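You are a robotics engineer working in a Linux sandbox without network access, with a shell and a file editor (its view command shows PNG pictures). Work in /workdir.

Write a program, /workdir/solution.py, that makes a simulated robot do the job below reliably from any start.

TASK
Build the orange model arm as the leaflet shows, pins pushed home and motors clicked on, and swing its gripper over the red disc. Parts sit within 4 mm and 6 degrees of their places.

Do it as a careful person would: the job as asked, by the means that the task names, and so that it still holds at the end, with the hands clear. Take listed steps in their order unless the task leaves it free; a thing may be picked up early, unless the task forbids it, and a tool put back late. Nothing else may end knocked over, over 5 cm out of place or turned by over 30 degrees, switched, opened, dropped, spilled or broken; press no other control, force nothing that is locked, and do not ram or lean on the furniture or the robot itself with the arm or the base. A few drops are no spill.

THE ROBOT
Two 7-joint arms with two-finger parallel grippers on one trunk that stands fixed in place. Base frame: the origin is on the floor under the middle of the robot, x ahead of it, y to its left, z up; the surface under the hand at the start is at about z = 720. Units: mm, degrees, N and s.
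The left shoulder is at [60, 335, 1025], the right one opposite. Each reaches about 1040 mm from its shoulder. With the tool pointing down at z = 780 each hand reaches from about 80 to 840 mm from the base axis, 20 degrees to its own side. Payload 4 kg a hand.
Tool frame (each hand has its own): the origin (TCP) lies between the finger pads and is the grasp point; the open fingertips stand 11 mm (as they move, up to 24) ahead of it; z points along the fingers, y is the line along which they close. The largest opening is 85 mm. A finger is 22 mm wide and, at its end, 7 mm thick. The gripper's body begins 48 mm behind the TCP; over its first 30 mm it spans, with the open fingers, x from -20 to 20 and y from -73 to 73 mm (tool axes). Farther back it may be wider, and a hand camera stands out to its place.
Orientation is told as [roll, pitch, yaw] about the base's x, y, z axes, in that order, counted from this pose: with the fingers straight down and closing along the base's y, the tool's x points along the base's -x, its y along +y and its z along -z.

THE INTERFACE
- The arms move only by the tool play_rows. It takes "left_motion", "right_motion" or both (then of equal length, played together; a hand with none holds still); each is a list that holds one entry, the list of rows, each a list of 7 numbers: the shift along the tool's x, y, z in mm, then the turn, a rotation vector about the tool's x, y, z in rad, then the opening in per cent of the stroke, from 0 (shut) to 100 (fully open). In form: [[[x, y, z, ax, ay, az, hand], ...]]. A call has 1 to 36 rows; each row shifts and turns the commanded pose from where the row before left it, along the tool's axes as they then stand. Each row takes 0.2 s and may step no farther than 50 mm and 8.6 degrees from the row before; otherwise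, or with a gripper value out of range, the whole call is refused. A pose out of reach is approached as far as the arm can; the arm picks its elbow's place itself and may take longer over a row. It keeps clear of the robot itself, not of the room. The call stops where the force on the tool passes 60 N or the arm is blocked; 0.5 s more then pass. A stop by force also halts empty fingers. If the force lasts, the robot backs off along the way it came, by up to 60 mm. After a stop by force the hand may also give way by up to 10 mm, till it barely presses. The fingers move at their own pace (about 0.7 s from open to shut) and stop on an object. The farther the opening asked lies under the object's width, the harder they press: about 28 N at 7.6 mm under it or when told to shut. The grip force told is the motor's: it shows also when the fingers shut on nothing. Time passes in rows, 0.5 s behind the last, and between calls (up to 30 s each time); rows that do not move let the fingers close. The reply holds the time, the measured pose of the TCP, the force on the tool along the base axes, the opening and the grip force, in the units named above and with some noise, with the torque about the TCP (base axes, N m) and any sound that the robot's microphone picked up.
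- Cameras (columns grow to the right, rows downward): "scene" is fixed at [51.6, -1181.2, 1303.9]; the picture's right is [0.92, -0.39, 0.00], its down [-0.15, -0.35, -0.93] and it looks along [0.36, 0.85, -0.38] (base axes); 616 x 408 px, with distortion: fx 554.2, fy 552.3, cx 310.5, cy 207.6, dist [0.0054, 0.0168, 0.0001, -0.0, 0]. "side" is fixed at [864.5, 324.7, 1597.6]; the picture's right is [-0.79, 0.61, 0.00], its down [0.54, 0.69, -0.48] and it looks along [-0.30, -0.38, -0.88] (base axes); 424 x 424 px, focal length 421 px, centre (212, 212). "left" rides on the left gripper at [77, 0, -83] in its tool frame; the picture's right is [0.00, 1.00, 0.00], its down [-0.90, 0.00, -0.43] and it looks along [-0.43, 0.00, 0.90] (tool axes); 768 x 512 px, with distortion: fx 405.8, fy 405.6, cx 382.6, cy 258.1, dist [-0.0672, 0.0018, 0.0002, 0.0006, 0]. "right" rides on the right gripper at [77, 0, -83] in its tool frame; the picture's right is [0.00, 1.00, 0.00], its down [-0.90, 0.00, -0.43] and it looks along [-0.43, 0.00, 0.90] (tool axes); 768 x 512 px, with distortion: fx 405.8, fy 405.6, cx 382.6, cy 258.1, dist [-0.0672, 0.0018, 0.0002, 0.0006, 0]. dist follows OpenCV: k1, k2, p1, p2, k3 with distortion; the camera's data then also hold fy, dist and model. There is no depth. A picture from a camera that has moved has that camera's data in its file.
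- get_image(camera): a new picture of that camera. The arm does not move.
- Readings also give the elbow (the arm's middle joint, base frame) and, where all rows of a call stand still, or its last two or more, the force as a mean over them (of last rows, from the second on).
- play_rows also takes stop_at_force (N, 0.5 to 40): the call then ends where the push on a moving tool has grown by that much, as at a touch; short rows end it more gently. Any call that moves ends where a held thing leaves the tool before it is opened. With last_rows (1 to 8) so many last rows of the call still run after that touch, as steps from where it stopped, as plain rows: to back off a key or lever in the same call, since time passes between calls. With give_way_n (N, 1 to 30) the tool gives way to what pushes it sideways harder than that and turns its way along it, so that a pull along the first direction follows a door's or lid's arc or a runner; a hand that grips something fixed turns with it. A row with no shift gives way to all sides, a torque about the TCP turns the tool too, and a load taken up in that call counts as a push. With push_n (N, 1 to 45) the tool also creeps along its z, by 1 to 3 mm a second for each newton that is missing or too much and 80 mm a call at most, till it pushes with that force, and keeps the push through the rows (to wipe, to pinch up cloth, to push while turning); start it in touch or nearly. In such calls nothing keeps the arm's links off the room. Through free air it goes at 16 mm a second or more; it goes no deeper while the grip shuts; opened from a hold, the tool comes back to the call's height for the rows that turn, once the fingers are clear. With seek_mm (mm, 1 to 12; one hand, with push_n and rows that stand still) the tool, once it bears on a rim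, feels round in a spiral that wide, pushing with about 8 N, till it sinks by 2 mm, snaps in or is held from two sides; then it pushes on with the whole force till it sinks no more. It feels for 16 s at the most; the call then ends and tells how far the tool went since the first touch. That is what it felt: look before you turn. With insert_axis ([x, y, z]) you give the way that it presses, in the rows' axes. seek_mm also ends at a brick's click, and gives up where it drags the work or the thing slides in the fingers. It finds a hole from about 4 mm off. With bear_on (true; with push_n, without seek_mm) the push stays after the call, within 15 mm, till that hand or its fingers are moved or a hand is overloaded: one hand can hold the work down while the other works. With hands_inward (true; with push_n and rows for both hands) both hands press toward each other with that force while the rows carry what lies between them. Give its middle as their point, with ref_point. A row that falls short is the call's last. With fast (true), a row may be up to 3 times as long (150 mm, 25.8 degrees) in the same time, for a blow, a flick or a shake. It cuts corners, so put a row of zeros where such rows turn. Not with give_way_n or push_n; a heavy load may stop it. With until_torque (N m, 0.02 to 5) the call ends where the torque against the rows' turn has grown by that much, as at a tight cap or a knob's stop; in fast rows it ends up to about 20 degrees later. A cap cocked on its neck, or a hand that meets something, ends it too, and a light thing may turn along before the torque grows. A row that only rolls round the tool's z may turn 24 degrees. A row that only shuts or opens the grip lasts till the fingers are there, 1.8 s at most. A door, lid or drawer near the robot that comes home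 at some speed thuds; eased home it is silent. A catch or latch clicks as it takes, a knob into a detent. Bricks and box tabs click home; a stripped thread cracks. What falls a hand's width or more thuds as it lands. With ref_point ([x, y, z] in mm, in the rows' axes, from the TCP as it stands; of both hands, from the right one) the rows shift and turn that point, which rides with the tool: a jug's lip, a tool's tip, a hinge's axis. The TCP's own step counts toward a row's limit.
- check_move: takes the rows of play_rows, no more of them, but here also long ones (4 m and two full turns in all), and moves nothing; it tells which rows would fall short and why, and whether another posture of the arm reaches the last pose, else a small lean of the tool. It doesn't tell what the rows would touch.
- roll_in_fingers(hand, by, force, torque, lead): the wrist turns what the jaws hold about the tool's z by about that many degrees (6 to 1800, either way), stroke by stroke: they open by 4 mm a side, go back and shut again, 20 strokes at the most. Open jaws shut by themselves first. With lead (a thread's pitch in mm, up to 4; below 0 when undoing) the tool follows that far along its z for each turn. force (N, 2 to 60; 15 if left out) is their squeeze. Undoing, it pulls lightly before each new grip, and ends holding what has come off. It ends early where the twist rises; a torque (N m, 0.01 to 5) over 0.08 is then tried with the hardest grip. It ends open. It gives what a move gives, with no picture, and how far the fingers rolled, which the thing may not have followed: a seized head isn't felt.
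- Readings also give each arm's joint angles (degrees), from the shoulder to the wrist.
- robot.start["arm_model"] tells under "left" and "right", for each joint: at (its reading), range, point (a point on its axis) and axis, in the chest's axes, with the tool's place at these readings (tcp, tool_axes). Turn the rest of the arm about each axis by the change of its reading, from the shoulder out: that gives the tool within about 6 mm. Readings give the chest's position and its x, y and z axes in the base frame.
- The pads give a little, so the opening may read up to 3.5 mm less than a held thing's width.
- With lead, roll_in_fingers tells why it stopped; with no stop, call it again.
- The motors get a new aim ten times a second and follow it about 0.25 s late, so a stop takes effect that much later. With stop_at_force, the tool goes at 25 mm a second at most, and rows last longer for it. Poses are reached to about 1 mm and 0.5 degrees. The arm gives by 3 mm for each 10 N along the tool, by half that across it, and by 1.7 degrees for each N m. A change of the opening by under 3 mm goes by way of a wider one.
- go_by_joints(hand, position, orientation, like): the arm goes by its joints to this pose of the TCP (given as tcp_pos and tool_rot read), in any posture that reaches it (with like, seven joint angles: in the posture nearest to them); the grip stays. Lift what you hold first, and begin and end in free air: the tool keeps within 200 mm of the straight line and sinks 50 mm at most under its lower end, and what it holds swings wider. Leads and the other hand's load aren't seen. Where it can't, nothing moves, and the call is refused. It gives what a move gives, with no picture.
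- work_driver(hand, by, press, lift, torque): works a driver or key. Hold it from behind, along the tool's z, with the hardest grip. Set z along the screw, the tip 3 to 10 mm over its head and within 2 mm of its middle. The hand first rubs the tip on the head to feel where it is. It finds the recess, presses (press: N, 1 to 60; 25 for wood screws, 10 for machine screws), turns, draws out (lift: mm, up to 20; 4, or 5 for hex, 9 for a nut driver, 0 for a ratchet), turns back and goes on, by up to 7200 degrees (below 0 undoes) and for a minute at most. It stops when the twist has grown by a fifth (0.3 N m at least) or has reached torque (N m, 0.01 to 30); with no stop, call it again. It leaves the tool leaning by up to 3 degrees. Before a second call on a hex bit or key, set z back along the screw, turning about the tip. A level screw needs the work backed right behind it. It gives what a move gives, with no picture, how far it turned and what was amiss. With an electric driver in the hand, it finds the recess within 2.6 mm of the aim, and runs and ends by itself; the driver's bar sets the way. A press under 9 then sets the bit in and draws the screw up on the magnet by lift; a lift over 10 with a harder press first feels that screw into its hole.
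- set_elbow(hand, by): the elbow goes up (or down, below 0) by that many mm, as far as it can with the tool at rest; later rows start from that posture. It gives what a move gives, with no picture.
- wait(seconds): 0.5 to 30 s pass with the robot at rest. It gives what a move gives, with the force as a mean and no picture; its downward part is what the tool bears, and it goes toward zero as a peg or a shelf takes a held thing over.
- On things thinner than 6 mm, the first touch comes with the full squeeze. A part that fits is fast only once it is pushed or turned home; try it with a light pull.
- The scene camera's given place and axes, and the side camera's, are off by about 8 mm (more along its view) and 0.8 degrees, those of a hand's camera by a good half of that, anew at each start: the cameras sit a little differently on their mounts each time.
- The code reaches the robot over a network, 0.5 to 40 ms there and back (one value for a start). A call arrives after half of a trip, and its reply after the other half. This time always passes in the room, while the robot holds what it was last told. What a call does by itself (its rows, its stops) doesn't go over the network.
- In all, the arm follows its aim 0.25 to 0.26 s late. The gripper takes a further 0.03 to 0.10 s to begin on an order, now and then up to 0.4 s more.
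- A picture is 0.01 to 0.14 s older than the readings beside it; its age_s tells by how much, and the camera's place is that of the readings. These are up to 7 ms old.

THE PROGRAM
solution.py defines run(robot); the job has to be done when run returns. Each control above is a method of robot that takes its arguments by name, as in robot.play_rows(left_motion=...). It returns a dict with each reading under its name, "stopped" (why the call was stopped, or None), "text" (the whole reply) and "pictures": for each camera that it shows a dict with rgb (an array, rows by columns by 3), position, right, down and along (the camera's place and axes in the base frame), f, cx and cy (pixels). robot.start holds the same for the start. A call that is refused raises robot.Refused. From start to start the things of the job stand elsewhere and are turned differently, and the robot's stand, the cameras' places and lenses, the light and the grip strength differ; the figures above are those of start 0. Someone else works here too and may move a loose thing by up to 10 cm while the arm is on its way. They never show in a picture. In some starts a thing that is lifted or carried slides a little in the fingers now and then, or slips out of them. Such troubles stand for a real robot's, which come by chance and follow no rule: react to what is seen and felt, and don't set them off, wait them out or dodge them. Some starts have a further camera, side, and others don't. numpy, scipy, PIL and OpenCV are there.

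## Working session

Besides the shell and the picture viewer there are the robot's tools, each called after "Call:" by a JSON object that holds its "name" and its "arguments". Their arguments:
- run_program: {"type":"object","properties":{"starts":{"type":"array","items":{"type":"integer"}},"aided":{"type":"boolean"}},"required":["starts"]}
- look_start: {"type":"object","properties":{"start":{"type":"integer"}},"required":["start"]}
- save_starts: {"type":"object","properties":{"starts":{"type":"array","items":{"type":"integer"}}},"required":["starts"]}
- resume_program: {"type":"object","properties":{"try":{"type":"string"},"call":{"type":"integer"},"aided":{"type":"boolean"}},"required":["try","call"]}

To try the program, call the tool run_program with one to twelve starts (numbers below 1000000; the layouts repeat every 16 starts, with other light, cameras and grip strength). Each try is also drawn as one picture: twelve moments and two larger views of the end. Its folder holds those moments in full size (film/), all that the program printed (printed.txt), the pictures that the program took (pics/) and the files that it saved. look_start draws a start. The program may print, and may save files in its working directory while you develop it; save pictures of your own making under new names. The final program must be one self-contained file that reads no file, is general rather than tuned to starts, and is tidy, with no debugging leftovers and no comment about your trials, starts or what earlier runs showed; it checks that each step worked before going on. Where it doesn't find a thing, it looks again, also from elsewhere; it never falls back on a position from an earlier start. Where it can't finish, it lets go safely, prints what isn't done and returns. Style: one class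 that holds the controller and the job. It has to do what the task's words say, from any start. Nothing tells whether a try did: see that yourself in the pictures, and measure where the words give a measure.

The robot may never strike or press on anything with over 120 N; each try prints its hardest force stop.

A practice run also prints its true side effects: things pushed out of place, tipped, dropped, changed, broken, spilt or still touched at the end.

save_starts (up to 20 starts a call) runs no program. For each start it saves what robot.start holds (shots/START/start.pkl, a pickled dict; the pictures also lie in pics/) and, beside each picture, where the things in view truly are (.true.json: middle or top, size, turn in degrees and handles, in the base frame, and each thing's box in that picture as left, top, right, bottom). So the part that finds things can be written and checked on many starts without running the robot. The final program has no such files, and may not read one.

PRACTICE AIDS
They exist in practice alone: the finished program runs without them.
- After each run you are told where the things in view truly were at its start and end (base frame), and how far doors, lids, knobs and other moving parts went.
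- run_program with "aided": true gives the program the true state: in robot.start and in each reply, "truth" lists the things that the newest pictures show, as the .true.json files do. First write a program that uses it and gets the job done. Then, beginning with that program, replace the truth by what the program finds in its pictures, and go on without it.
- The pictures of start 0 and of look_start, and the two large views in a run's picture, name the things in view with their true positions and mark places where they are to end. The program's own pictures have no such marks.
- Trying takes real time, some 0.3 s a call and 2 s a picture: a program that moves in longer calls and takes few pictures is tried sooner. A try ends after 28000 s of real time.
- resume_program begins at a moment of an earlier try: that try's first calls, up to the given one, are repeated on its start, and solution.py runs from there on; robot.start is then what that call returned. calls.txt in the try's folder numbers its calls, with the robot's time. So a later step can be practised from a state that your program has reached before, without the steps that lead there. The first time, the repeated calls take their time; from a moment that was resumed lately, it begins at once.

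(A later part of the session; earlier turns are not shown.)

```bash
cd /workdir && cat src/c_*.py src/f_*.py
```

```text
# ---------------------------------------------------------------- pictures

def told_pose(picture):
    axes = np.array([picture["right"], picture["down"], picture["along"]], float).T
    return pose(picture["position"], Rotation.from_matrix(axes).as_matrix())


def make_view(picture):
    """A picture freed of its lens distortion and balanced so that the grey bench looks grey."""
    focal, centre = np.array([picture["f"], picture.get("fy", picture["f"])]), np.array([picture["cx"], picture["cy"]])
    lens = np.array([[focal[0], 0, centre[0]], [0, focal[1], centre[1]], [0, 0, 1]], float)
    image = cv2.GaussianBlur(np.asarray(picture["rgb"], np.float32), (0, 0), 0.6)
    maps = cv2.initUndistortRectifyMap(lens, np.array(picture.get("dist", np.zeros(5)), float), None, lens,
                                       image.shape[1::-1], cv2.CV_32FC1)
    image = cv2.remap(image, *maps, cv2.INTER_CUBIC, borderMode=cv2.BORDER_REPLICATE).clip(1, None)
    some = image[::4, ::4].reshape(-1, 3)
    tint = some / some.mean(1, keepdims=True)
    grey = (np.ptp(tint, axis=1) < 0.25) & (some.min(1) > 60) & (some.max(1) < 245) & (tint[:, 1] < 1.06)
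    if grey.mean() > 0.1:
        image /= np.median(tint[grey], 0)
    return SimpleNamespace(image=image, focal=focal, centre=centre, screens=[], levels={},
                           light=float(np.median(some[grey if grey.mean() > 0.1 else ...].mean(1))))


def pixels(view, points):
    """Where points given in the camera's axes fall in the picture."""
    return points[..., :2] / np.maximum(points[..., 2:], 1.0) * view.focal + view.centre


def inside(view, uv, border=3):
    height, width = view.image.shape[:2]
    return np.all((uv >= border) & (uv <= (width - 1 - border, height - 1 - border)), -1)


def sample(image, uv):
    flat = np.asarray(uv, np.float32).reshape(-1, 2)
    count = len(flat)
    flat = np.pad(flat, ((0, 256 - count % 256), (0, 0))).reshape(-1, 256, 2)
    values = cv2.remap(image, flat, None, cv2.INTER_LINEAR, borderMode=cv2.BORDER_REPLICATE)
    return values.reshape(-1, *image.shape[2:])[:count].reshape(uv.shape[:-1] + image.shape[2:])


def covered(view, points, others):
    """Which points the hands or other things hide from the camera."""
    result = np.zeros(len(points), bool)
    for form, T, margin in view.screens + [(form, T, -0.6) for form, T in others] if len(points) else ():
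        back = inverse(T)
        result |= hidden(form, apply(back, points), apply(back, view.camera[:3, 3]), margin=margin)
    return result


def best_views(views, points, count=4):
    """The few views that show the points best."""
    def merit(view):
        local = apply(inverse(view.camera), points)
        shown = inside(view, pixels(view, local))
        shown[shown] = ~covered(view, points[shown], ())
        return shown.mean() ** 2 / max(np.linalg.norm(local.mean(0)), 250)

    return sorted(views, key=merit)[-count:] if len(views) > count else views


def trace(view, form, T, others=(), spacing=4.0):
    """The visible edge points of a shape at pose T, with their pixels and outward normals in the picture."""
    C = inverse(view.camera) @ T
    eye = inverse(C)[:3, 3]
    distance = np.linalg.norm(eye - form.middle)
    line = outline(form, eye, max(spacing * distance / view.focal[0], form.radius / 50))
    uv = pixels(view, apply(C, line.points))
    keep = inside(view, uv) & (apply(C, line.points)[:, 2] > 20)
    keep[keep] = ~covered(view, apply(T, line.points[keep]), others)
    line = SimpleNamespace(**{name: value[keep] for name, value in vars(line).items()})
    line.uv, line.local, line.C, line.zoom = uv[keep], apply(C, line.points), C, max(1, 250 / distance)
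    along = unit(pixels(view, apply(C, line.points + 0.2 * line.along)) - line.uv)
    normal = np.c_[-along[:, 1], along[:, 0]]
    outward = np.sum((pixels(view, apply(C, line.points + 0.2 * line.outward)) - line.uv) * normal, 1)
    line.normal = normal * np.where(outward < 0, -1, 1)[:, None]
    return line


def find_edges(view, line, reach):
    """For each edge point, the offset (pixels) and strength of the likeliest edge across it."""
    reach = round(2 * reach * line.zoom) / 2
    offsets = np.arange(-reach - 1.5, reach + 1.6, 0.5)
    along = line.normal[:, ::-1] * (1, -1)
    across = line.uv[:, None] + offsets[:, None] * line.normal[:, None]
    profile = sum(sample(view.image, across + k * along[:, None]) for k in (-1.2, 0, 1.2)) / 3
    slope = np.sqrt(np.mean((profile[:, 2:] - profile[:, :-2]) ** 2, 2))
    before, here, after = slope[:, :-2], slope[:, 1:-1], slope[:, 2:]
    offsets = offsets[2:-2]
    merit = ((here >= before) & (here > after)) * here / (here + 12) * np.exp(-0.7 * (offsets / reach) ** 2)
    rows, best = np.arange(len(merit)), merit.argmax(1)
    before, here, after = before[rows, best], here[rows, best], after[rows, best]
    found = merit[rows, best] > 0
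    fine = np.clip(0.25 * (after - before) / np.maximum(2 * here - before - after, 1e-6), -0.5, 0.5)
    return offsets[best] + fine * found, here * found


def edge_equations(view, line, reach):
    """Offsets of the edges, their weights, and their slopes by the shape's pose and by the camera's."""
    offset, strength = find_edges(view, line, reach)
    x, y, z = line.local.T
    nx, ny = (line.normal * view.focal).T
    push = np.c_[nx, ny, -(nx * x + ny * y) / z] / z[:, None] / line.zoom
    own = push @ line.C[:3, :3]
    return SimpleNamespace(offset=offset / line.zoom, weight=line.weight * np.clip((strength - 1.5) / 6, 0, 1),
                           by_shape=np.c_[own, np.cross(line.points, own)],
                           by_camera=-np.c_[push, np.cross(line.local, push)])


def robust_step(slopes, offset, weight, information, pull, scale):
    """One step of a least-squares fit that ignores stray edges."""
    step = np.zeros(len(information))
    for _ in range(5):
        w = weight / (1 + ((offset - slopes @ step) / scale) ** 2) ** 2 / (0.6 + scale) ** 2
        normal = slopes.T @ (w[:, None] * slopes) + information
        step = np.linalg.solve(normal, slopes.T @ (w * offset) + information @ pull)
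    return step


def fit(views, form, T, spread, others=(), reaches=(6, 4, 2.5, 2, 2), frame=np.eye(4)):
    """Draws a shape onto the edges in the views. The spread (mm, degrees) is how sure T is, along the frame's axes."""
    start, to_frame = T @ frame, inverse(frame)
    information = np.diag(1 / np.r_[spread[:3], np.radians(spread[3:])] ** 2)
    carry = np.kron(np.eye(2), frame[:3, :3])
    carry[:3, 3:] = np.cross(frame[:3, 3], frame[:3, :3].T).T
    for reach in reaches:
        rows = [edge_equations(view, line, reach) for view in views
                for line in [trace(view, form, T, others)] if len(line.uv) > 3]
        if not rows:
            break
        slopes, offset, weight = (np.concatenate([getattr(row, name) for row in rows])
                                  for name in ("by_shape", "offset", "weight"))
        step = robust_step(slopes @ carry, offset, weight, information, to_step(inverse(T @ frame) @ start), reach / 2.5)
        T = T @ frame @ from_step(step) @ to_frame
    return T


# ---------------------------------------------------------------- finding things in pictures

SIGHTS = np.array([(np.sqrt(1 - z * z) * np.cos(2.39996 * k), np.sqrt(1 - z * z) * np.sin(2.39996 * k), z)
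                   for k, z in enumerate(np.linspace(-0.99, 0.99, 100))], np.float32)
UNSEEN = np.array(8 * [0.2] + 5 * [0.4], np.float32)


def ramp(value, low, high):
    return np.clip((value - low) / (high - low), 0, 1)


def paint_layers(image, usual):
    """How well each pixel fits each paint. Glare washes colours out, so pale pixels count a little for them."""
    hue, rich, bright = cv2.split(cv2.cvtColor(image / usual, cv2.COLOR_RGB2HSV))
    dull = ramp(rich * np.minimum(bright, 1), 0.3, 0.18)
    washed = 0.25 * ramp(rich, 0.25, 0.12) * ramp(bright, 1.0, 1.2)
    coloured = [np.maximum(washed, ramp(abs((hue - middle + 180) % 360 - 180), width + 8, width)
                           * ramp(rich, least, least + 0.12) * ramp(bright, 0.15, 0.3))
                for middle, width, least in ((26, 14, 0.22), (352, 12, 0.14), (218, 18, 0.1))]
    return np.dstack(coloured + [dull * ramp(bright, 0.85, 0.6), dull * ramp(bright, 0.3, 0.5)])


def edge_layers(image):
    """How well each pixel lies near an edge in each of eight directions."""
    gx, gy = (cv2.Sobel(image, -1, *order, scale=1 / 8) for order in ((1, 0), (0, 1)))
    xx, yy, xy = (cv2.transform(product, np.full((1, 3), 1 / 3)) for product in (gx * gx, gy * gy, gx * gy))
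    strength, doubled = ramp(np.sqrt(xx + yy), 2.0, 8.0), np.arctan2(2 * xy, xx - yy)
    layers = [cv2.GaussianBlur(cv2.dilate(strength * ramp(np.cos(doubled - k * np.pi / 4), 0.5, 0.9), np.ones((2, 2))),
                               (0, 0), 0.9) for k in range(8)]
    return np.dstack([layers[k] - 0.4 * layers[k - 4] for k in range(8)])


def clues(view, shrink, others):
    """The edge and paint layers of the shrunk picture, and where neither the hands nor known things are in the way."""
    if shrink not in view.levels:
        image = cv2.resize(view.image, None, fx=1 / shrink, fy=1 / shrink, interpolation=cv2.INTER_AREA)
        view.levels[shrink] = np.dstack([edge_layers(image), paint_layers(image, view.light)]).astype(np.float16)
    layers = view.levels[shrink].astype(np.float32)
    free = np.pad(np.ones(np.subtract(layers.shape[:2], 2), np.uint8), 1)
    for form, T, *_ in view.screens + others:
        C = inverse(view.camera) @ T
        for s in form.solids:
            points = apply(C, s.points)
            if points[:, 2].max() > 20:
                rim = cv2.convexHull((pixels(view, points[points[:, 2] > 20]) / shrink).astype(np.int32))
                cv2.polylines(free, [rim], True, 0, 2)
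                if s.paint != "navy":
                    cv2.fillConvexPoly(free, rim, 0)
    layers[free == 0] = UNSEEN
    return layers, free.astype(np.float32)


def templates(thing, sights):
    """Edge points, their directions, painted points and their paints, of a thing as seen from each of the SIGHTS."""
    for sight in set(sights.tolist()) - thing.drawn:
        eye = thing.form.middle + 350 * SIGHTS[sight]
        line = outline(thing.form, eye, thing.form.radius / 15)
        share = np.cumsum(line.weight * (1 + line.rim))
        edge = np.searchsorted(share, (np.arange(40) + 0.5) / 40 * share[-1])
        some = np.arange(0, len(thing.cloud), len(thing.cloud) // 100)
        shown = some[~hidden(thing.form, thing.cloud[some], eye)]
        shown = shown[np.linspace(0, len(shown) - 1, 12).astype(int)]
        for store, value in zip(thing.templates, (line.points[edge], line.along[edge], thing.cloud[shown],
                                                  8 + thing.paints[shown])):
            store[sight] = value
        thing.drawn.add(sight)
    return thing.templates


def look_up(layers, u, v, layer=0):
    rows, columns, depth = np.atleast_3d(layers).shape
    u, v = np.clip(u, 0, columns - 1).astype(np.int32), np.clip(v, 0, rows - 1).astype(np.int32)
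    return layers.ravel()[(v * columns + u) * depth + layer]


def projector(view, shrink):
    """The matrix that takes points of the room to homogeneous pixels of the shrunk picture."""
    lens = np.eye(4)
    lens[:2, :3] = np.c_[np.diag(view.focal), view.centre + 0.5] / shrink
    return lens @ inverse(view.camera)


def likeness(view, shrink, layers, thing, T, spots):
    """How well the picture shows the thing at pose T shifted to each of the spots."""
    P = (projector(view, shrink) @ T).astype(np.float32)
    offsets = (projector(view, shrink)[:3, :3] @ spots.T).astype(np.float32)
    sights = np.argmax(((view.camera[:3, 3] - apply(T, thing.form.middle) - spots) @ T[:3, :3]) @ SIGHTS.T, 1)
    points, along, painted, paint = templates(thing, sights)

    def project(stored, which):
        u, v, depth = np.moveaxis(stored @ P[:3, :3].T + P[:3, 3], 2, 0)[:, sights[which]] + offsets[:, which, None]
        return u / depth, v / depth

    score = look_up(layers, *project(painted, slice(None)), paint[sights]).mean(1)
    good = score > 0.3
    (u, v), (du, dv, dz) = project(points, good), np.moveaxis(along @ P[:3, :3].T, 2, 0)[:, sights[good]]
    direction = (np.arctan2(du - u * dz, v * dz - dv) * np.float32(8 / np.pi) + 8.5).astype(np.int32) & 7
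    score[good] = look_up(layers, u, v, direction).mean(1) * (0.3 + 0.7 * score[good])
    return score * good


def match(views, thing, turns, spots, shrink, others=(), effort=1):
    """Tries a thing in each of the turns, shifted to the most promising of the spots. Gives the likeliest poses."""
    middles = (spots + apply(turns[0], thing.form.middle)).astype(np.float32)
    stacks, weights, promise = [], [], 0
    for view in views:
        layers, free = clues(view, shrink, list(others))
        P = projector(view, shrink).astype(np.float32)
        u, v, depth = P[:3, :3] @ middles.T + P[:3, 3:]
        depth = np.maximum(depth, 50)
        u, v = u / depth, v / depth
        size = int(thing.form.radius * view.focal[0] / np.median(depth).clip(150, 400) / shrink) | 1
        shown, paint, edges = (cv2.blur(layer * free, (k * size, k * size), borderType=cv2.BORDER_CONSTANT) for layer, k in (
            (1, 2), (layers[..., 8 + thing.paint], 1), (np.maximum.reduce(cv2.split(layers)[:8]), 2)))
        shown = np.pad(shown[1:-1, 1:-1], 1)
        weights.append(look_up(shown, u, v) ** 2 * (300 / np.maximum(depth, 300)) ** 2)
        likely = np.sqrt(np.abs(paint * edges))
        promise += weights[-1] * look_up(likely / (cv2.blur(likely, (5 * size, 5 * size)) + 0.1), u, v)
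        stacks.append(layers)
    weights = np.array(weights)
    promise = promise / (weights.sum(0) + 0.05)
    keep = np.argsort(-promise)[:effort * min(30000 // len(turns), 6000)]
    spots, weights = spots[keep], weights[:, keep]
    weights *= weights >= np.maximum(np.sort(weights, 0)[-3:][0], 0.03)
    scores = np.zeros((len(turns), len(spots)))
    for view, layers, weight in zip(views, stacks, weights):
        for row, T in zip(scores, turns if weight.any() else ()):
            row[weight > 0] += weight[weight > 0] * likeness(view, shrink, layers, thing, T, spots[weight > 0])
    scores, best = scores / (weights.sum(0) + 0.05), []
    for k in np.argsort(-scores.ravel())[:150]:
        T = pose(spots[k % len(spots)]) @ turns[k // len(spots)]
        if scores.flat[k] > 0.1 and len(best) < 2 + 2 * effort and all(misfit(thing, T, other) > 6 * shrink for other in best):
            best.append(T)
    return best


def misfit(thing, A, B):
    """How far (mm) the ends of a thing lie apart between two poses, whichever way round it looks the same."""
    ends = thing.form.middle + np.vstack([np.eye(3), -np.eye(3)]) * thing.form.reach
    if thing.is_round:
        return np.linalg.norm(apply(A, ends[[2, 5]]) - apply(B, ends[[2, 5]]), axis=1).max()
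    return min(np.linalg.norm(apply(A, ends) - apply(B @ twin, ends), axis=1).max() for twin in thing.twins)


def rate(views, thing, T, others=()):
    """From 0 to 1, how well the views bear out a thing at pose T, and how much of it they show."""
    scores, shares = [], []
    for view in views:
        line = trace(view, thing.form, T, others)
        if len(line.uv) < 8:
            continue
        offset, strength = find_edges(view, line, 2.5)
        at, along = line.uv + offset[:, None] * line.normal, line.normal[:, ::-1] * (0.5, -0.5)
        askew = np.sqrt(np.mean((sample(view.image, at + along) - sample(view.image, at - along)) ** 2, 1))
        hits = ramp(strength, 1.5, 5) * ramp(abs(offset) / line.zoom, 1.8, 0.8) * ramp(askew / (strength + 1), 0.7, 0.35)
        some = np.arange(0, len(thing.cloud), len(thing.cloud) // 200)
        some = some[~hidden(thing.form, thing.cloud[some], inverse(line.C)[:3, 3])]
        uv = pixels(view, apply(line.C, thing.cloud[some]))
        shown = inside(view, uv) & ~covered(view, apply(T, thing.cloud[some]), others)
        if shown.any():
            paints = paint_layers(sample(view.image, uv[shown][None]), view.light)[0]
            colour = paints[np.arange(len(paints)), thing.paints[some[shown]]].mean()
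            scores.append(np.average(hits, weights=line.weight * (1 + line.rim)) * min(1, 0.25 + colour))
            shares.append(shown.mean())
    shares = np.array(shares) ** 2
    return (np.dot(scores, shares) / (shares.sum() + 0.04), np.sqrt(shares.sum())) if scores else (0.0, 0.0)


def calibrate(views, things, mounts, reach, seen=None):
    """One step of fitting the cameras' mounts and the poses of things that lie on the table, all together.

    things: shape and pose of each. seen: where each view shows the first thing, while the views still disagree.
    Gives the mounts, the poses, and how much higher the table lies.
    """
    hands, blocks, offsets, weights = list(mounts), [], [], []
    for (v, view), (k, (form, T)) in itertools.product(enumerate(views), enumerate(things)):
        P = seen[v] if seen else T
        line = trace(view, form, P, things[:k] + things[k + 1:])
        if len(line.uv) > 8:
            row = edge_equations(view, line, reach)
            by_pose = row.by_shape @ np.kron(np.eye(2), T[:3, :3].T)
            blocks.append(np.hstack([row.by_camera * (hand == view.hand) for hand in hands] + [by_pose[:, 2:3]]
                                    + [by_pose[:, [0, 1, 5]] * (each == k) for each in range(len(things))]))
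            offsets.append(row.offset + row.by_shape @ to_step(inverse(T) @ P))
            weights.append(row.weight / np.sqrt(1 + len(line.uv) / 60))
    information = np.diag(1 / np.array(2 * [5, 5, 5, 0.01, 0.01, 0.01] + [10] + len(things) * [20, 20, 0.2]) ** 2)
    change = robust_step(np.vstack(blocks), np.concatenate(offsets), np.concatenate(weights), information,
                         np.zeros(len(information)), 10 if seen else reach / 2.5)
    poses = [pose(T[:3, 3] + (x, y, change[12]), turn(Z, np.degrees(yaw))[:3, :3] @ T[:3, :3])
             for (_, T), (x, y, yaw) in zip(things, change[13:].reshape(-1, 3))]
    return {hand: mounts[hand] @ from_step(change[6 * k:]) for k, hand in enumerate(hands)}, poses, change[12]
```

```bash
cd /workdir && cat dev/mk.sh dev/harness.py dev/x3.py dev/base.py dev/t16.py dev/t17.py; ls runs dev
```

```text
#!/bin/bash
cd /workdir; cat src/[a-k]_*.py dev/harness.py "$@" > solution.py; python3 -m py_compile solution.py; rm -rf __pycache__


# ================= dev harness
import pickle,time,os,traceback,copy,builtins
np.set_printoptions(suppress=True,linewidth=200,precision=1)
_log=open('log.txt','w',buffering=1)
def log(*a): builtins.print(*a,file=_log)
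def print(*a): builtins.print(*a); log('>>',*a)
STATE=('arms','aim','opening','mounts','table','unknown_height','places','held','missing','built','clicks','swung')
class Spy:
    def __init__(s,r): s.r=r; s.start=r.start; s.Refused=r.Refused; s.n=0; s.t=0; s.t0=time.time(); s.wall=0; s.depth=0
    def __getattr__(s,name):
        f=getattr(s.r,name)
        def call(**kw):
            t=time.time(); pad='  '*s.depth
            try: L=f(**kw)
            except s.Refused as e: log(pad,'REFUSED',name,str(e)[:200]); s.n+=1; raise
            s.wall+=time.time()-t; s.n+=1; s.t=L.get('time',s.t)
            if name=='check_move':
                if any('fall short' in k and v for k,v in L.items()): log(pad,'check:',L['text'][:300].replace('\n',' | '))
            elif name!='get_image':
                h=kw.get('hand') or ('left' if 'left_motion' in kw else 'right')
                extra=[l[:260] for l in L['text'].split('\n') if not any(l.startswith(k) for k in('time','left_','right_','chest')) and 'joints allow' not in l]
                opt={k:(np.round(v,2).tolist()) for k,v in kw.items() if 'motion' not in k}
                log(pad,f"#{s.n} {s.t:.0f}s {h[0]} {len(kw.get(h+'_motion',[[]])[0])}",opt or '',L[h+'_tcp_pos'],L[h+'_tool_rot'],'F',L.get(h+'_mean force',L[h+'_force']),'w',L[h+'_grip_width'],L[h+'_gripper_force'],*extra)
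            return L
        return call
def state_of(b): return {k:getattr(b,k) for k in STATE}
def dump_view(b,hand,P,name):
    P=dict(P); P['last']={k:v for k,v in b.reading.items() if k!='pictures'}; P['cam']=hand
    P['state']=state_of(b)
    P['rgb']=cv2.imencode('.png',P['rgb'])[1]
    pickle.dump(P,open(name+'.pkl','wb'))
_view_of=Builder.view_of
def view_of(b,hand,P):
    v=_view_of(b,hand,P); v.name=f'v{b.robot.n:03d}{hand[0]}'
    if isinstance(b.robot,Spy): dump_view(b,hand,P,v.name); log('  '*b.robot.depth,'pic',v.name)
    return v
Builder.view_of=view_of
def brief(x):
    if isinstance(x,np.ndarray) and x.shape==(4,4): return f'<{x[:3,3]} {Rotation.from_matrix(x[:3,:3]).as_euler("xyz",degrees=True)}>'
    if isinstance(x,SimpleNamespace):
        if hasattr(x,'image'): return getattr(x,'name','view')
        if hasattr(x,'parent'): return x.name
        return '{'+' '.join(f'{k}={brief(v)}' for k,v in vars(x).items() if not callable(v))+'}'
    if isinstance(x,(list,tuple)): return '['+' '.join(brief(v) for v in x[:6])+']'
    if isinstance(x,(float,np.floating)): return f'{x:.2f}'
    return str(x)[:80]
def watch(*names,enter=True):
    for n in names:
        def mk(n,f):
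            def g(b,*a,**k):
                r=b.robot; t=time.time(); w=r.wall
                if enter:
                    log('  '*r.depth+f'{n}(',*[brief(x) for x in a],f') @{r.n}')
                    if n in('assemble','swing','inspect_all'): pickle.dump((state_of(b),r.n),open(f's{r.n:03d}.pkl','wb'))
                r.depth+=1
                try: out=f(b,*a,**k)
                finally: r.depth-=1
                if enter: log('  '*r.depth+f'={n}',brief(out),f'cpu {time.time()-t-r.wall+w:.1f}')
                else: log('  '*r.depth+f'{n}(',*[brief(x) for x in a[:2]],') =',brief(out),f'cpu {time.time()-t-r.wall+w:.1f}')
                return out
            return g
        if hasattr(Builder,n): setattr(Builder,n,mk(n,getattr(Builder,n)))
def resume(robot,f):
    b=Builder.__new__(Builder); st,n=pickle.load(open(f,'rb')); vars(b).update(st)
    b.robot=Spy(robot); b.robot.n=n; b.reading=robot.start; b.kit=make_kit(); return b
watch('find_fixture','tour','survey','find','assemble','take','pass_over','lay_down','move_aside','insert','follow_load','follow','lose','look_at'); watch('recognise','plan','plan_passing',enter=False)
_refine=Builder.refine
def refine(b,name,views,T,*a,**k):
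    r=_refine(b,name,views,T,*a,**k)
    import sys
    if sys._getframe(1).f_code.co_name not in('settle_on','polish','<listcomp>','recognise','survey'):
        d=to_step(inverse(T)@r.pose); log('  '*b.robot.depth,'refine',name,f'{r.score:.2f} {r.share:.2f}',brief(r.pose),'d',d[:3],d[3:]*57.3)
    return r
Builder.refine=refine
def run(robot):
    r=Spy(robot); b=Builder(r)
    try:
        b.survey(*b.tour())
        b.build('lower arm')
    except Exception as e: log(traceback.format_exc()); print('EXC',repr(e))
    pickle.dump((state_of(b),r.n),open(f's{r.n:03d}.pkl','wb'))
    print('built',len(b.built),'real',round(time.time()-r.t0),'robot',round(r.wall))
import os; os.environ['OMP_NUM_THREADS']=os.environ['OPENBLAS_NUM_THREADS']='1'
import glob,pickle,time,json,sys
_src=''.join(open(f).read() for f in sorted(glob.glob('/workdir/src/[a-k]_*.py'))); open('/tmp/all.py','w').write(_src); exec(compile(_src,'/tmp/all.py','exec'))
sys.path.insert(0,'/workdir/dev'); import cam
np.set_printoptions(suppress=True,linewidth=170,precision=2)
def dots(v,forms,c=None,r=None,size=500):
    if c is None: M=np.array([[-1,0,767.],[0,-1,511]]); sz=(768,512)
    else:
        uv=pixels(v,apply(inverse(v.camera),c)); s=r*v.focal[0]/apply(inverse(v.camera),c)[2]; k=size/(2*s)
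        M=np.array([[-k,0,size/2+k*uv[0]],[0,-k,size/2+k*uv[1]]]); sz=(size,size)
    im=cv2.warpAffine(v.rgb,M,sz,flags=cv2.INTER_CUBIC)
    for f,T in forms:
        l=trace(v,f,T,spacing=2.5 if c is not None else 4)
        for p,rim in zip(l.uv@M[:,:2].T+M[:,2],l.rim): cv2.circle(im,tuple(int(round(x*8)) for x in p),7,(0,255,0) if rim else (0,255,255),-1,cv2.LINE_AA,3)
    return im
def pview(P,mount=None):
    v=make_view(P); v.hand=P['cam']; v.rgb=P['rgb']; v.last=P['last']
    v.tool=from_angles(P['last'][v.hand+'_tcp_pos'],P['last'][v.hand+'_tool_rot']); v.opening=P['last'][v.hand+'_grip_width']
    if mount: v.camera=v.told@mount[v.hand]
    return v
_mk=make_kit; _K=[]
def make_kit():
    if not _K: _K.append(_mk())
    return _K[0]
class Fake:
    """kinematic stand-in"""
    class Refused(Exception): pass
    def __init__(s,start):
        s.start=start; s.L={k:v for k,v in start.items() if k!='pictures'}; s.n=0; s.rows=0
    def play_rows(s,**kw):
        s.L=dict(s.L); s.n+=1
        for h in SIDE:
            if h+'_motion' in kw:
                T=from_angles(s.L[h+'_tcp_pos'],s.L[h+'_tool_rot'])
                assert len(kw[h+'_motion'][0])<=36
                for r in kw[h+'_motion'][0]:
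                    assert np.linalg.norm(r[:3])<=50 and np.degrees(np.linalg.norm(r[3:6]))<=8.6,r
                    T=T@from_step(np.array(r)); s.rows+=1
                s.L[h+'_tcp_pos']=T[:3,3].tolist(); s.L[h+'_tool_rot']=to_angles(T).tolist(); s.L[h+'_grip_width']=r[6]*.85
        return s.L
    def check_move(s,**kw): return {}
    def get_image(s,camera):
        P=dict(s.start['pictures'][camera]); C=from_angles(s.L[camera+'_tcp_pos'],s.L[camera+'_tool_rot'])@CAMERA
        P.update(position=C[:3,3],right=C[:3,0],down=C[:3,1],along=C[:3,2]); return {'pictures':{camera:P}}
def shot(k): return pickle.load(open(f'/workdir/shots/{k}/start.pkl','rb'))
def loadP(f):
    P=pickle.load(open(f,'rb'))
    if P['rgb'].ndim!=3: P['rgb']=cv2.imdecode(P['rgb'],1)
    return P
def bview(b,f):
    P=loadP(f); b.reading=P['last']; v=b.view_of(P['cam'],P); v.rgb=v.image.clip(0,255).astype(np.uint8); v.name=os.path.basename(f)[:-4]; v.state=P['state']; return v
def truth(k):
    out=[]
    for f in glob.glob(f'/workdir/shots/{k%16}/pics/*.true.json'):
        for t in json.load(open(f))['things']:
            if not any(o['name']==t['name'] and o['centre']==t['centre'] for o in out): out.append(t)
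    return out
NAMES={'disc post':'post','disc cradle':'cradle','model disc':'disc','arm pedestal':'pedestal','arm turret':'turret','lower arm':'lower arm','forearm':'forearm','model gripper':'gripper','cable conduit':'conduit'}
def make_kit():
    import hashlib
    h=hashlib.md5(b''.join(open(f,'rb').read() for f in sorted(glob.glob('/workdir/src/[ade]_*.py')))).hexdigest()
    f=f'/tmp/kit_{h}.pkl'
    if not _K:
        if not os.path.exists(f): pickle.dump(_mk(),open(f,'wb'))
        _K.append(pickle.load(open(f,'rb')))
    return _K[0]
# offline planner test from truth
exec(open('dev/base.py').read())
def from_truth(k):
    b=Builder(Fake(shot(k))); b.unknown_height=0; tr=truth(k)
    pins=[t['centre'] for t in tr if t['name']=='joint pin']
    sy=round((np.mean(pins,0)[1]-170)/10)*10; sx=round((np.mean(pins,0)[0]-90)/25)*25
    P=b.places['plate']=pose((sx,sy,720))@turn(Z,-90); b.places['stand']=P@shift(-220,-15)
    b.places['shoulder pin'],b.places['elbow pin']=[b.places['stand']@r for r in RACK]
    L=[t for t in tr if 'leaflet' in t['name']]
    b.places['leaflet']=pose((*L[0]['centre'][:2],720))@turn(Z,L[0]['yaw']+90)@shift(-96.5) if L else pose((840 if sx>600 else 800,sy-120,720))
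    mot=iter(('black motor','blue motor'))
    for t in tr:
        n=NAMES.get(t['name']) or (t['name']=='model motor' and next(mot))
        if not n: continue
        th=b.kit[n]
        if n=='lower arm': T=turn(Z,t['yaw'])@turn(X,90)
        else: T=turn(Z,t['yaw'])
        T=shift(*(np.array(t['centre'])-apply(T,th.form.middle)))@T
        if n!='lower arm' or t['centre'][2]<735: T[2,3]-=b.height(th.form,T)
        b.places[n]=T
    return b
def show(s): return f"tilt {angle(s.pose[:3,2],-Z):.0f} yaw {to_angles(s.pose)[2]:.0f} open {s.opening-s.grip.width:.0f} c {s.cost:.1f}"
if __name__=='__main__':
  for k in map(int,sys.argv[1:]):
    b=from_truth(k); print('layout',k,b.places['plate'][:2,3],flush=True)
    for st in STEPS:
        t=time.time(); P=b.seat(st); path=b.way_in(st,P); blk=b.in_the_way(st)
        for n in blk: b.places[n]=b.free_spots(n,b.kit[n].rests[:1])[0]
        p=b.plan(st.name,P,path)
        if p is None: print('   ',st.name,'NONE')
        elif hasattr(p,'meeting'):
            put=b.stances(OTHER[p.hand],st.name,P,[p.taken],path)[1](0)
            print('   ',st.name,'PASS',p.hand,f'{p.cost:.1f}',p.pick.grip.pose[:3,3].round(),show(p.pick),'|',p.taken.pose[:3,3].round(),show(put),'meet',p.meeting[:3,3].round(),[round(angle((p.meeting@g)[:3,2],-Z)) for g in(p.pick.grip.pose,p.taken.pose)],f'{time.time()-t:.1f}s',blk or '',flush=True)
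        elif p.cost>3 or blk or time.time()-t>3:
            put=b.stances(p.hand,st.name,P,[p.pick.grip],path)[1](0)
            print('   ',st.name,p.hand,f'{p.cost:.1f}',p.pick.grip.pose[:3,3].round(),show(p.pick),'|',show(put),f'{time.time()-t:.1f}s',blk or '',flush=True)
        b.places[st.name]=P; b.built.append(st.name)
__name__='x'
exec(open('dev/t16.py').read())
k=int(sys.argv[1]); b=from_truth(k)
for st in STEPS:
    P=b.seat(st); path=b.way_in(st,P)
    if st.name in sys.argv[2:]:
        G=b.kit[st.name].grips; print(st.name,len(G),b.places[st.name][:3,3])
        S={(h,w):b.stances(h,st.name,Q,G,pp) for h in SIDE for w,Q,pp in(('pick',b.places[st.name],[np.zeros(3)]),('put',P,path))}
        for g,gr in enumerate(G):
            r=[S[key][1](g) for key in S]
            if any(r): print(g,gr.pose[:3,3].round(),gr.width,'z',gr.pose[:3,2].round(2),'x',gr.pose[:3,0].round(1),[show(x) if x else '-' for x in r])
    b.places[st.name]=P; b.built.append(st.name)
dev:
base.py
cal.pkl
cam.py
dims.json
fitlib.py
found0.pkl
harness.py
items.pkl
items2.pkl
last.sh
lib0.py
lib1.py
lib2.py
mk.sh
models.py
mont.py
poses.pkl
t1.py
t10.py
t11.py
t12.py
t13.py
t14.py
t15.py
t16.py
t17.py
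t2.py
t3.py
t4.py
t5.py
t6.py
t7.py
t8.py
t9.py
x1.py
x2.py
x3.py

runs:
002_start0
003_start0
004_start0
005_start0
006_start0
007_start0
008_start0
009_start5
010_start0
010_start13
010_start15
010_start5
```

```bash
cd /workdir && bash dev/mk.sh dev/x3.py && wc solution.py
```

```text
 1743 10888 91240 solution.py
```

Call:
{"name": "run_program", "arguments": {"starts": [0]}}

```text
start 0: the program ran to its end; ended at 357 s after 223 calls; force stops 0; side effects: none; picture: runs/011_start0/film.png
truly, at the start (base frame, mm): disc post middle [402.0, -77.0, 754.0], turned -27.0 degrees; disc cradle middle [429.0, -250.0, 730.0], turned 20.0 degrees; model disc middle [586.0, -274.0, 729.0], turned -32.0 degrees; arm pedestal middle [382.0, 0.0, 743.0], turned -17.0 degrees; arm turret middle [437.0, 197.0, 748.0], turned -50.0 degrees; lower arm middle [829.0, 142.0, 734.0], turned 159.0 degrees; joint pin middle [666.0, 215.0, 740.0], turned -90.0 degrees; forearm middle [690.0, -289.0, 742.0], turned -104.0 degrees; joint pin middle [665.0, 145.0, 739.0], turned -90.0 degrees; model gripper middle [711.0, -93.0, 760.0], turned 111.0 degrees; cable conduit middle [476.0, -407.0, 743.0], turned -37.0 degrees; model motor middle [451.0, 17.0, 735.0], turned 142.0 degrees; model motor middle [507.0, -258.0, 735.0], turned -147.0 degrees; green plug middle [550.0, -518.0, 728.0], turned -90.0 degrees; green lead middle [443.0, -555.0, 723.0]; model arm leaflet middle [898.0, -174.0, 853.0], turned -90.0 degrees
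truly, at the end (base frame, mm): disc post middle [576.0, -135.0, 764.0], turned 30.0 degrees; disc cradle middle [577.0, -134.0, 800.0], turned 113.0 degrees; model disc middle [577.0, -135.0, 813.0], turned 12.0 degrees; arm pedestal middle [576.0, 10.0, 753.0], turned 31.0 degrees; arm turret middle [580.0, 18.0, 782.0], turned -115.0 degrees; lower arm middle [578.0, 13.0, 848.0], turned -115.0 degrees; joint pin middle [666.0, 215.0, 740.0], turned -90.0 degrees; forearm middle [690.0, -289.0, 742.0], turned -104.0 degrees; joint pin middle [665.0, 145.0, 739.0], turned -90.0 degrees; model gripper middle [711.0, -93.0, 760.0], turned 111.0 degrees; cable conduit middle [476.0, -407.0, 743.0], turned -37.0 degrees; model motor middle [590.0, 39.0, 793.0], turned 160.0 degrees; model motor middle [507.0, -258.0, 735.0], turned -147.0 degrees; green lead middle [443.0, -555.0, 723.0]; green plug middle [550.0, -518.0, 728.0], turned -90.0 degrees; green plug middle [550.0, -592.0, 728.0], turned -90.0 degrees
pedestal (np.float64(-1.4163114452186054), np.float64(0.8724735189176933)) 0
post (np.float64(-0.8014680120300691), np.float64(0.7322103993463517)) 0
turret (np.float64(0.6051911084860018), np.float64(0.6123738207376017)) 0
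cradle (np.float64(0.3814791490058781), np.float64(0.49640251266301)) 0
black motor (np.float64(-0.5780678776404592), np.float64(0.7124690770948452)) 1
disc (np.float64(-1.6189544721506528), np.float64(0.5647231214837887)) 0
lower arm (np.float64(1.3546825693457254), np.float64(2.772965627366762)) 0
built 7 real 552 robot 499
```

View /workdir/runs/011_start0/film.png

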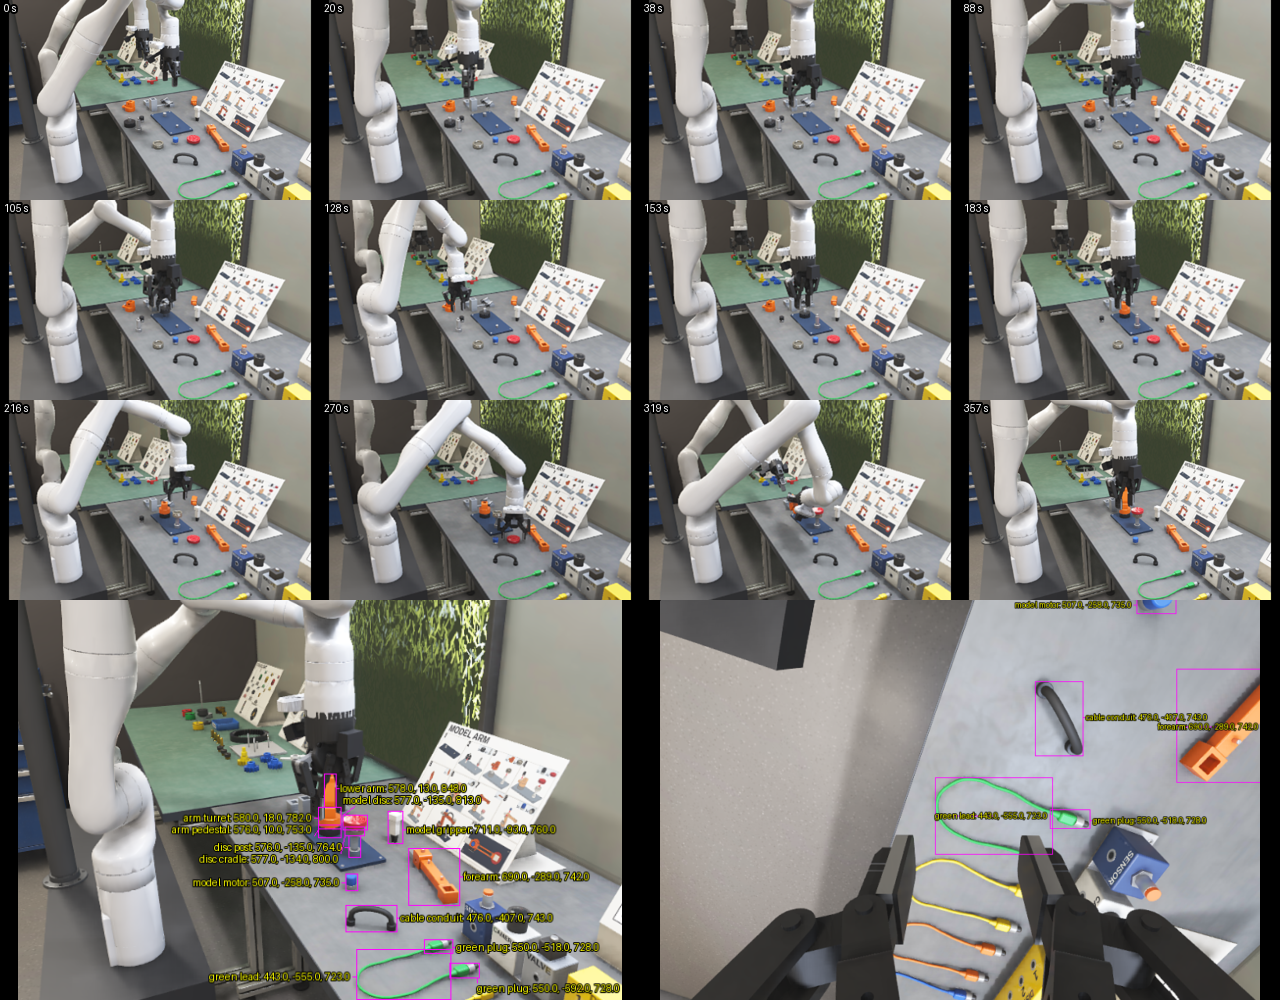

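```bash
cd /workdir; grep -n "assemble(" runs/011_start0/log.txt; awk '/assemble\( disc/,0' runs/011_start0/log.txt | cut -c1-260
```

```text
71:assemble( pedestal ) @38
106:assemble( post ) @62
140:assemble( turret ) @86
178:assemble( cradle ) @111
215:assemble( black motor ) @135
251:assemble( disc ) @158
290:assemble( lower arm ) @184
328:assemble( lower arm ) @211
assemble( disc ) @158
  plan( disc <[ 577.  -134.1  802.6] [ 0.2 -0.6 89.9]> ) = {hand=right pick={grip={pose=<[-0.   0.  24.3] [180.   0. 180.]> width=58 cost=0.00} pose=<[ 586.3 -273.9  744.3] [-180.    -0.  -120.4]> opening=78 cost=0.00 twin=<[0. 0. 0.] [ 0.  0. 45.]>} cost=0.88
  take( right disc {grip={pose=<[-0.   0.  24.3] [180.   0. 180.]> width=58 cost=0.00} pose=<[ 586.3 -273.9  744.3] [-180.    -0.  -120.4]> opening=78 cost=0.00 twin=<[0. 0. 0.] [ 0.  0. 45.]>} ) @158
     #160 256s l 26  [370.9, 450.4, 1009.9] [0.1, 0.1, 70.1] F [-0.6, -0.8, 0.9] w 43.7 0.2
     #161 257s r 2  [371.7, -452.4, 1008.9] [-0.2, 0.0, -70.0] F [0.01, 0.03, 0.01] w 78.0 0.0
     #163 265s r 34  [584.5, -272.6, 815.0] [-0.3, 0.1, 60.0] F [-0.2, 0.6, 0.2] w 78.0 0.0
     pic v164r
     refine disc 0.93 1.00 <[ 586.2 -273.8  720. ] [-0.  -0.  15.1]> d [-0.   0.1  0. ] [ 0.  -0.   0.5]
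     #165 268s r 5 {'stop_at_force': 6} [587.0, -273.3, 766.5] [-0.3, 0.1, 60.1] F [0.7, -0.1, 0.0] w 78.0 0.1
     #166 269s r 2 {'stop_at_force': 6} [585.9, -273.7, 749.6] [0.3, -0.3, 60.0] F [-0.8, -0.5, -0.5] w 78.0 0.0
     #167 270s r 1 {'stop_at_force': 6} [587.1, -274.6, 744.4] [0.2, 0.2, 60.1] F [-0.4, 0.9, 0.5] w 78.0 0.1
     #168 270s r 1 {'stop_at_force': 6} [586.4, -272.9, 744.9] [-0.3, 0.1, 60.1] F [0.9, 0.2, 0.0] w 78.0 0.0
     #169 271s r 1 {'stop_at_force': 6} [585.8, -274.2, 744.0] [0.3, -0.4, 60.0] F [-0.9, -0.2, 0.5] w 78.0 0.1
     #170 273s r 2  [585.8, -274.3, 744.1] [0.3, -0.3, 60.0] F [-0.14, 0.11, 0.11] w 58.0 27.9
     #171 274s r 3  [586.6, -274.7, 767.9] [0.3, -0.4, 60.1] F [0.4, 1.3, 0.2] w 58.0 27.1
  =take True cpu 0.5
  insert( disc right {grip={name=disc pose=<[-0.   0.  24.3] [180.   0. 180.]> width=58} pose=<[ 577.1 -134.4  827. ] [179.9   0.6 -75.1]> opening=78 cost=0.88 twin=<[0. 0. 0.] [ 0.  0. 15.]>} ) @171
     #173 278s r 13  [577.1, -134.3, 863.2] [0.0, -1.1, 104.6] F [0.7, 0.1, 0.1] w 58.0 27.4
     pic v174r
    follow_load( right v174r ) @174
       refine disc 0.87 0.98 <[ 576.8 -133.4  838.3] [  0.3   1.  104.6]> d [ 0.5  0.1 -0.6] [0.3 2.1 0. ]
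    =follow_load True cpu 0.1
    follow( cradle [v174r] ) @174
       refine cradle 0.73 0.64 <[ 576.7 -133.9  789.6] [ 0.1 -0.5 89.6]> d [0.1 0.2 0. ] [-0.1  0.  -0.3]
    =follow True cpu 0.1
     #175 279s r 2 {'stop_at_force': 6} [577.0, -136.8, 844.4] [-0.6, -2.4, 104.6] F [-0.3, -0.8, 0.3] w 58.0 28.0
     #176 280s r 1 {'stop_at_force': 6} [577.6, -135.5, 838.3] [-0.2, -2.7, 104.6] F [0.5, 0.1, -0.8] w 58.0 27.8
     #177 281s r 1 {'stop_at_force': 6} [576.9, -136.4, 836.9] [-0.2, -2.7, 104.6] F [-0.7, 0.5, 0.3] w 58.0 28.1
     #178 282s r 1 {'stop_at_force': 6} [577.3, -135.2, 837.0] [-0.9, -2.8, 104.6] F [-1.4, -0.2, -0.3] w 58.0 27.6
     #179 282s r 1 {'stop_at_force': 6} [576.4, -136.2, 835.5] [-0.2, -2.7, 104.6] F [0.0, -1.0, -0.4] w 58.0 27.5
     #180 284s r 3 {'stop_at_force': 6} [577.0, -136.7, 828.2] [-0.3, -2.6, 104.6] F [-0.6, 0.0, 4.7] w 58.0 28.9
     #181 285s r 2  [576.9, -136.6, 828.3] [-0.2, -2.7, 104.6] F [0.04, -0.18, 0.15] w 78.4 0.1
     #182 286s r 3  [577.1, -138.0, 850.7] [-0.3, -2.7, 104.6] F [0.0, 0.1, -0.1] w 78.4 0.0
     #183 287s r 3  [577.5, -140.2, 895.4] [-0.3, -2.7, 104.6] F [-0.8, -0.1, -0.6] w 78.4 0.1
     pic v184r
     refine disc 0.87 1.00 <[ 576.9 -134.6  801.1] [  0.8   1.7 104.5]> d [-0.6 -0.  -1.6] [ 0.9  2.2 -0.1]
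>> disc (np.float64(-1.6189544721506528), np.float64(0.5647231214837887)) 0
  =insert True cpu 0.6
=assemble None cpu 2.9
assemble( lower arm ) @184
    plan_passing( lower arm left ) = None cpu 0.0
    plan_passing( lower arm right ) = {hand=right pick={grip={pose=<[ 0.9 14.4 -3.3] [ 22.9  43.9 -73.7]> width=31.10 cost=0.83} pose=<[827.  139.5 748.3] [-180.    43.7 -127. ]> opening=51.10 cost=4.61 twin=<[0. 0. 0.] [0. 0. 0.]>} taken={pose=<[-6.  0. 36.] 
  plan( lower arm <[576.6  12.3 847. ] [  -0.     0.  -115.5]> ) = {hand=right pick={grip={pose=<[ 0.9 14.4 -3.3] [ 22.9  43.9 -73.7]> width=31.10 cost=0.83} pose=<[827.  139.5 748.3] [-180.    43.7 -127. ]> opening=51.10 cost=4.61 twin=<[0. 0. 0.] [0. 0. 0.]>
  take( right lower arm {grip={pose=<[ 0.9 14.4 -3.3] [ 22.9  43.9 -73.7]> width=31.10 cost=0.83} pose=<[827.  139.5 748.3] [-180.    43.7 -127. ]> opening=51.10 cost=4.61 twin=<[0. 0. 0.] [0. 0. 0.]>} ) @184
     #185 292s r 2  [577.8, -140.0, 895.5] [-0.2, -2.7, 104.6] F [-0.05, 0.01, -0.28] w 51.6 0.2
     #187 295s r 11  [796.6, 100.3, 796.3] [0.0, -43.3, 53.4] F [0.5, -0.7, 0.8] w 51.6 0.2
     pic v188r
     refine lower arm 0.70 1.00 <[829.5 143.  733.8] [ 90.    0.  159.2]> d [-0.2  0.   0.9] [-0.  -0.1 -0. ]
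     #189 297s r 5 {'stop_at_force': 6} [816.9, 129.1, 765.2] [0.2, -43.7, 52.9] F [0.5, -0.1, -0.3] w 51.6 0.2
     #190 299s r 2 {'stop_at_force': 6} [824.8, 137.0, 753.1] [0.1, -43.8, 52.9] F [0.2, -0.3, 0.6] w 51.6 0.0
     #191 300s r 1 {'stop_at_force': 6} [828.3, 140.2, 748.4] [-0.5, -43.9, 52.8] F [0.4, 0.5, -1.3] w 51.6 0.2
     #192 300s r 1 {'stop_at_force': 6} [827.8, 139.2, 747.0] [0.2, -43.6, 52.9] F [0.5, -0.1, 0.6] w 51.6 0.1
     #193 301s r 1 {'stop_at_force': 6} [827.1, 141.0, 748.4] [0.2, -43.6, 52.9] F [0.1, -0.5, -0.7] w 51.6 0.1
     #194 303s r 2  [827.1, 141.1, 748.6] [0.2, -43.7, 52.9] F [0.13, -0.12, 0.15] w 30.8 27.7
     #195 304s r 3  [827.1, 141.0, 773.1] [0.2, -43.5, 53.0] F [-0.1, 0.5, -0.6] w 30.8 27.3
  =take True cpu 0.3
  plan_passing( lower arm right ) = {hand=right pick={grip={name=lower arm pose=<[ 0.9 14.4 -3.3] [ 22.9  43.9 -73.7]> width=31.10} cost=0} taken={pose=<[-6.  0. 36.] [180.   0.   0.]> width=27.60} opening=43.60 meeting=<[474.2 -92.3 858.2] [  64.2  -20.6 -173
  pass_over( right {hand=right pick={grip={name=lower arm pose=<[ 0.9 14.4 -3.3] [ 22.9  43.9 -73.7]> width=31.10} cost=0} taken={pose=<[-6.  0. 36.] [180.   0.   0.]> width=27.60} opening=43.60 meeting=<[474.2 -92.3 858.2] [  64.2  -20.6 -173.5]> cost=6.11} )
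     #197 310s r 22  [477.9, -102.3, 868.3] [48.0, -52.6, 38.7] F [0.4, 0.5, -0.5] w 30.8 27.6
     pic v198r
    follow_load( right v198r ) @198
       refine lower arm 0.71 1.00 <[473.5 -94.3 856.6] [  63.6  -20.  -173.3]> d [ 0.  -0.2 -1. ] [-0.5  0.4 -0.5]
    =follow_load True cpu 0.1
     #200 319s l 36  [473.5, 46.1, 909.6] [-58.6, -7.4, -7.6] F [0.7, 0.2, 0.1] w 43.7 0.1
     #201 320s l 5  [484.9, 1.8, 898.6] [-63.7, 20.3, 6.4] F [0.3, 0.0, -0.3] w 43.7 0.0
     pic v202l
     refine lower arm 0.80 0.63 <[472.6 -94.1 856.9] [  63.8  -19.7 -172.5]> d [ 0.8 -0.1  0.2] [0.5 0.7 0.1]
     #203 323s l 5 {'stop_at_force': 6} [479.2, -39.9, 878.0] [-63.5, 19.6, 8.0] F [-0.9, -0.3, -0.5] w 43.7 0.1
     #204 324s l 2 {'stop_at_force': 6} [479.9, -55.9, 873.2] [-64.1, 19.5, 7.2] F [0.3, -0.5, -0.9] w 43.7 0.0
     #205 325s l 1 {'stop_at_force': 6} [479.4, -59.9, 869.9] [-63.9, 19.9, 7.3] F [0.3, -0.1, 0.6] w 43.7 0.0
     #206 326s l 2  [479.1, -60.4, 869.8] [-63.9, 20.0, 7.7] F [-0.18, 0.25, -0.09] w 28.1 27.5
     #207 328s r 2  [477.9, -102.2, 868.4] [48.0, -52.7, 38.7] F [0.05, 0.23, 0.05] w 43.8 0.0
     #208 329s r 3  [479.7, -125.2, 879.0] [48.0, -52.6, 38.6] F [0.9, 0.5, -0.8] w 43.8 0.0
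     #209 330s r 3  [482.5, -165.7, 897.8] [48.0, -52.7, 38.7] F [0.5, 0.0, 0.9] w 43.8 0.1
     #211 337s r 33  [371.8, -452.1, 1008.7] [0.0, 0.0, -69.6] F [-0.5, -0.5, -0.3] w 43.8 0.0
  =pass_over True cpu 1.0
=assemble None cpu 5.7
assemble( lower arm ) @211
  insert( lower arm left {grip={name=lower arm pose=<[-6.  0. 36.] [180.   0.   0.]> width=27.60} pose=<[579.2  17.7 883. ] [ 180.     0.  -115.5]> opening=47.60 cost=0.48 twin=<[0. 0. 0.] [0. 0. 0.]>} ) @211
     #213 345s l 36  [556.9, 1.5, 939.0] [10.2, 10.0, 134.7] F [-0.5, -0.8, 0.1] w 28.1 27.7
     #214 348s l 10  [579.3, 18.5, 939.4] [0.2, 0.0, 64.7] F [-0.5, 0.1, -0.9] w 28.1 27.7
     pic v215l
    follow_load( left v215l ) @215
       refine lower arm 0.77 0.92 <[576.4  13.  903.5] [  -0.5    0.3 -115.2]> d [ 0.2 -0.1  0.1] [-0.3  0.3  0.1]
    =follow_load True cpu 0.1
    follow( turret [v215l] ) @215
       refine turret 0.90 0.80 <[576.7  10.7 753.5] [   0.2   -0.1 -115. ]> d [-1.5  0.8  0.1] [ 0.2 -0.1  0.5]
    =follow True cpu 0.1
     #216 349s l 3 {'stop_at_force': 6} [579.1, 20.8, 918.6] [-0.5, 0.5, 64.8] F [-0.5, -0.2, 0.2] w 28.1 27.6
     #217 350s l 1 {'stop_at_force': 6} [580.9, 18.9, 913.6] [-0.5, 0.5, 64.8] F [-0.3, -0.2, -1.3] w 28.1 27.9
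     #218 351s l 1 {'stop_at_force': 6} [580.4, 19.2, 911.8] [-0.6, 0.1, 65.2] F [-1.0, -0.8, 0.1] w 28.1 28.1
     #219 353s l 8 {'stop_at_force': 6} [580.6, 18.9, 884.5] [-0.4, 0.2, 65.2] F [-1.1, -0.4, 3.0] w 28.1 27.4
     #220 354s l 2  [580.5, 18.9, 881.3] [-0.4, 0.2, 65.2] F [0.08, -0.2, 0.69] w 47.7 0.0
     #221 355s l 3  [580.4, 18.8, 906.3] [-0.5, 0.2, 65.2] F [-0.3, -1.5, 0.3] w 47.7 0.0
     #222 356s l 3  [580.5, 19.2, 952.4] [-0.5, 0.2, 65.2] F [-0.7, 0.3, -0.3] w 47.7 0.1
     pic v223l
     refine lower arm 0.76 1.00 <[577.9  12.2 848.5] [   0.     1.2 -114.7]> d [1.2 0.7 1.4] [-0.2  1.3  0.3]
>> lower arm (np.float64(1.3546825693457254), np.float64(2.772965627366762)) 0
  =insert True cpu 0.7
=assemble None cpu 0.7
>> built 7 real 552 robot 499
```

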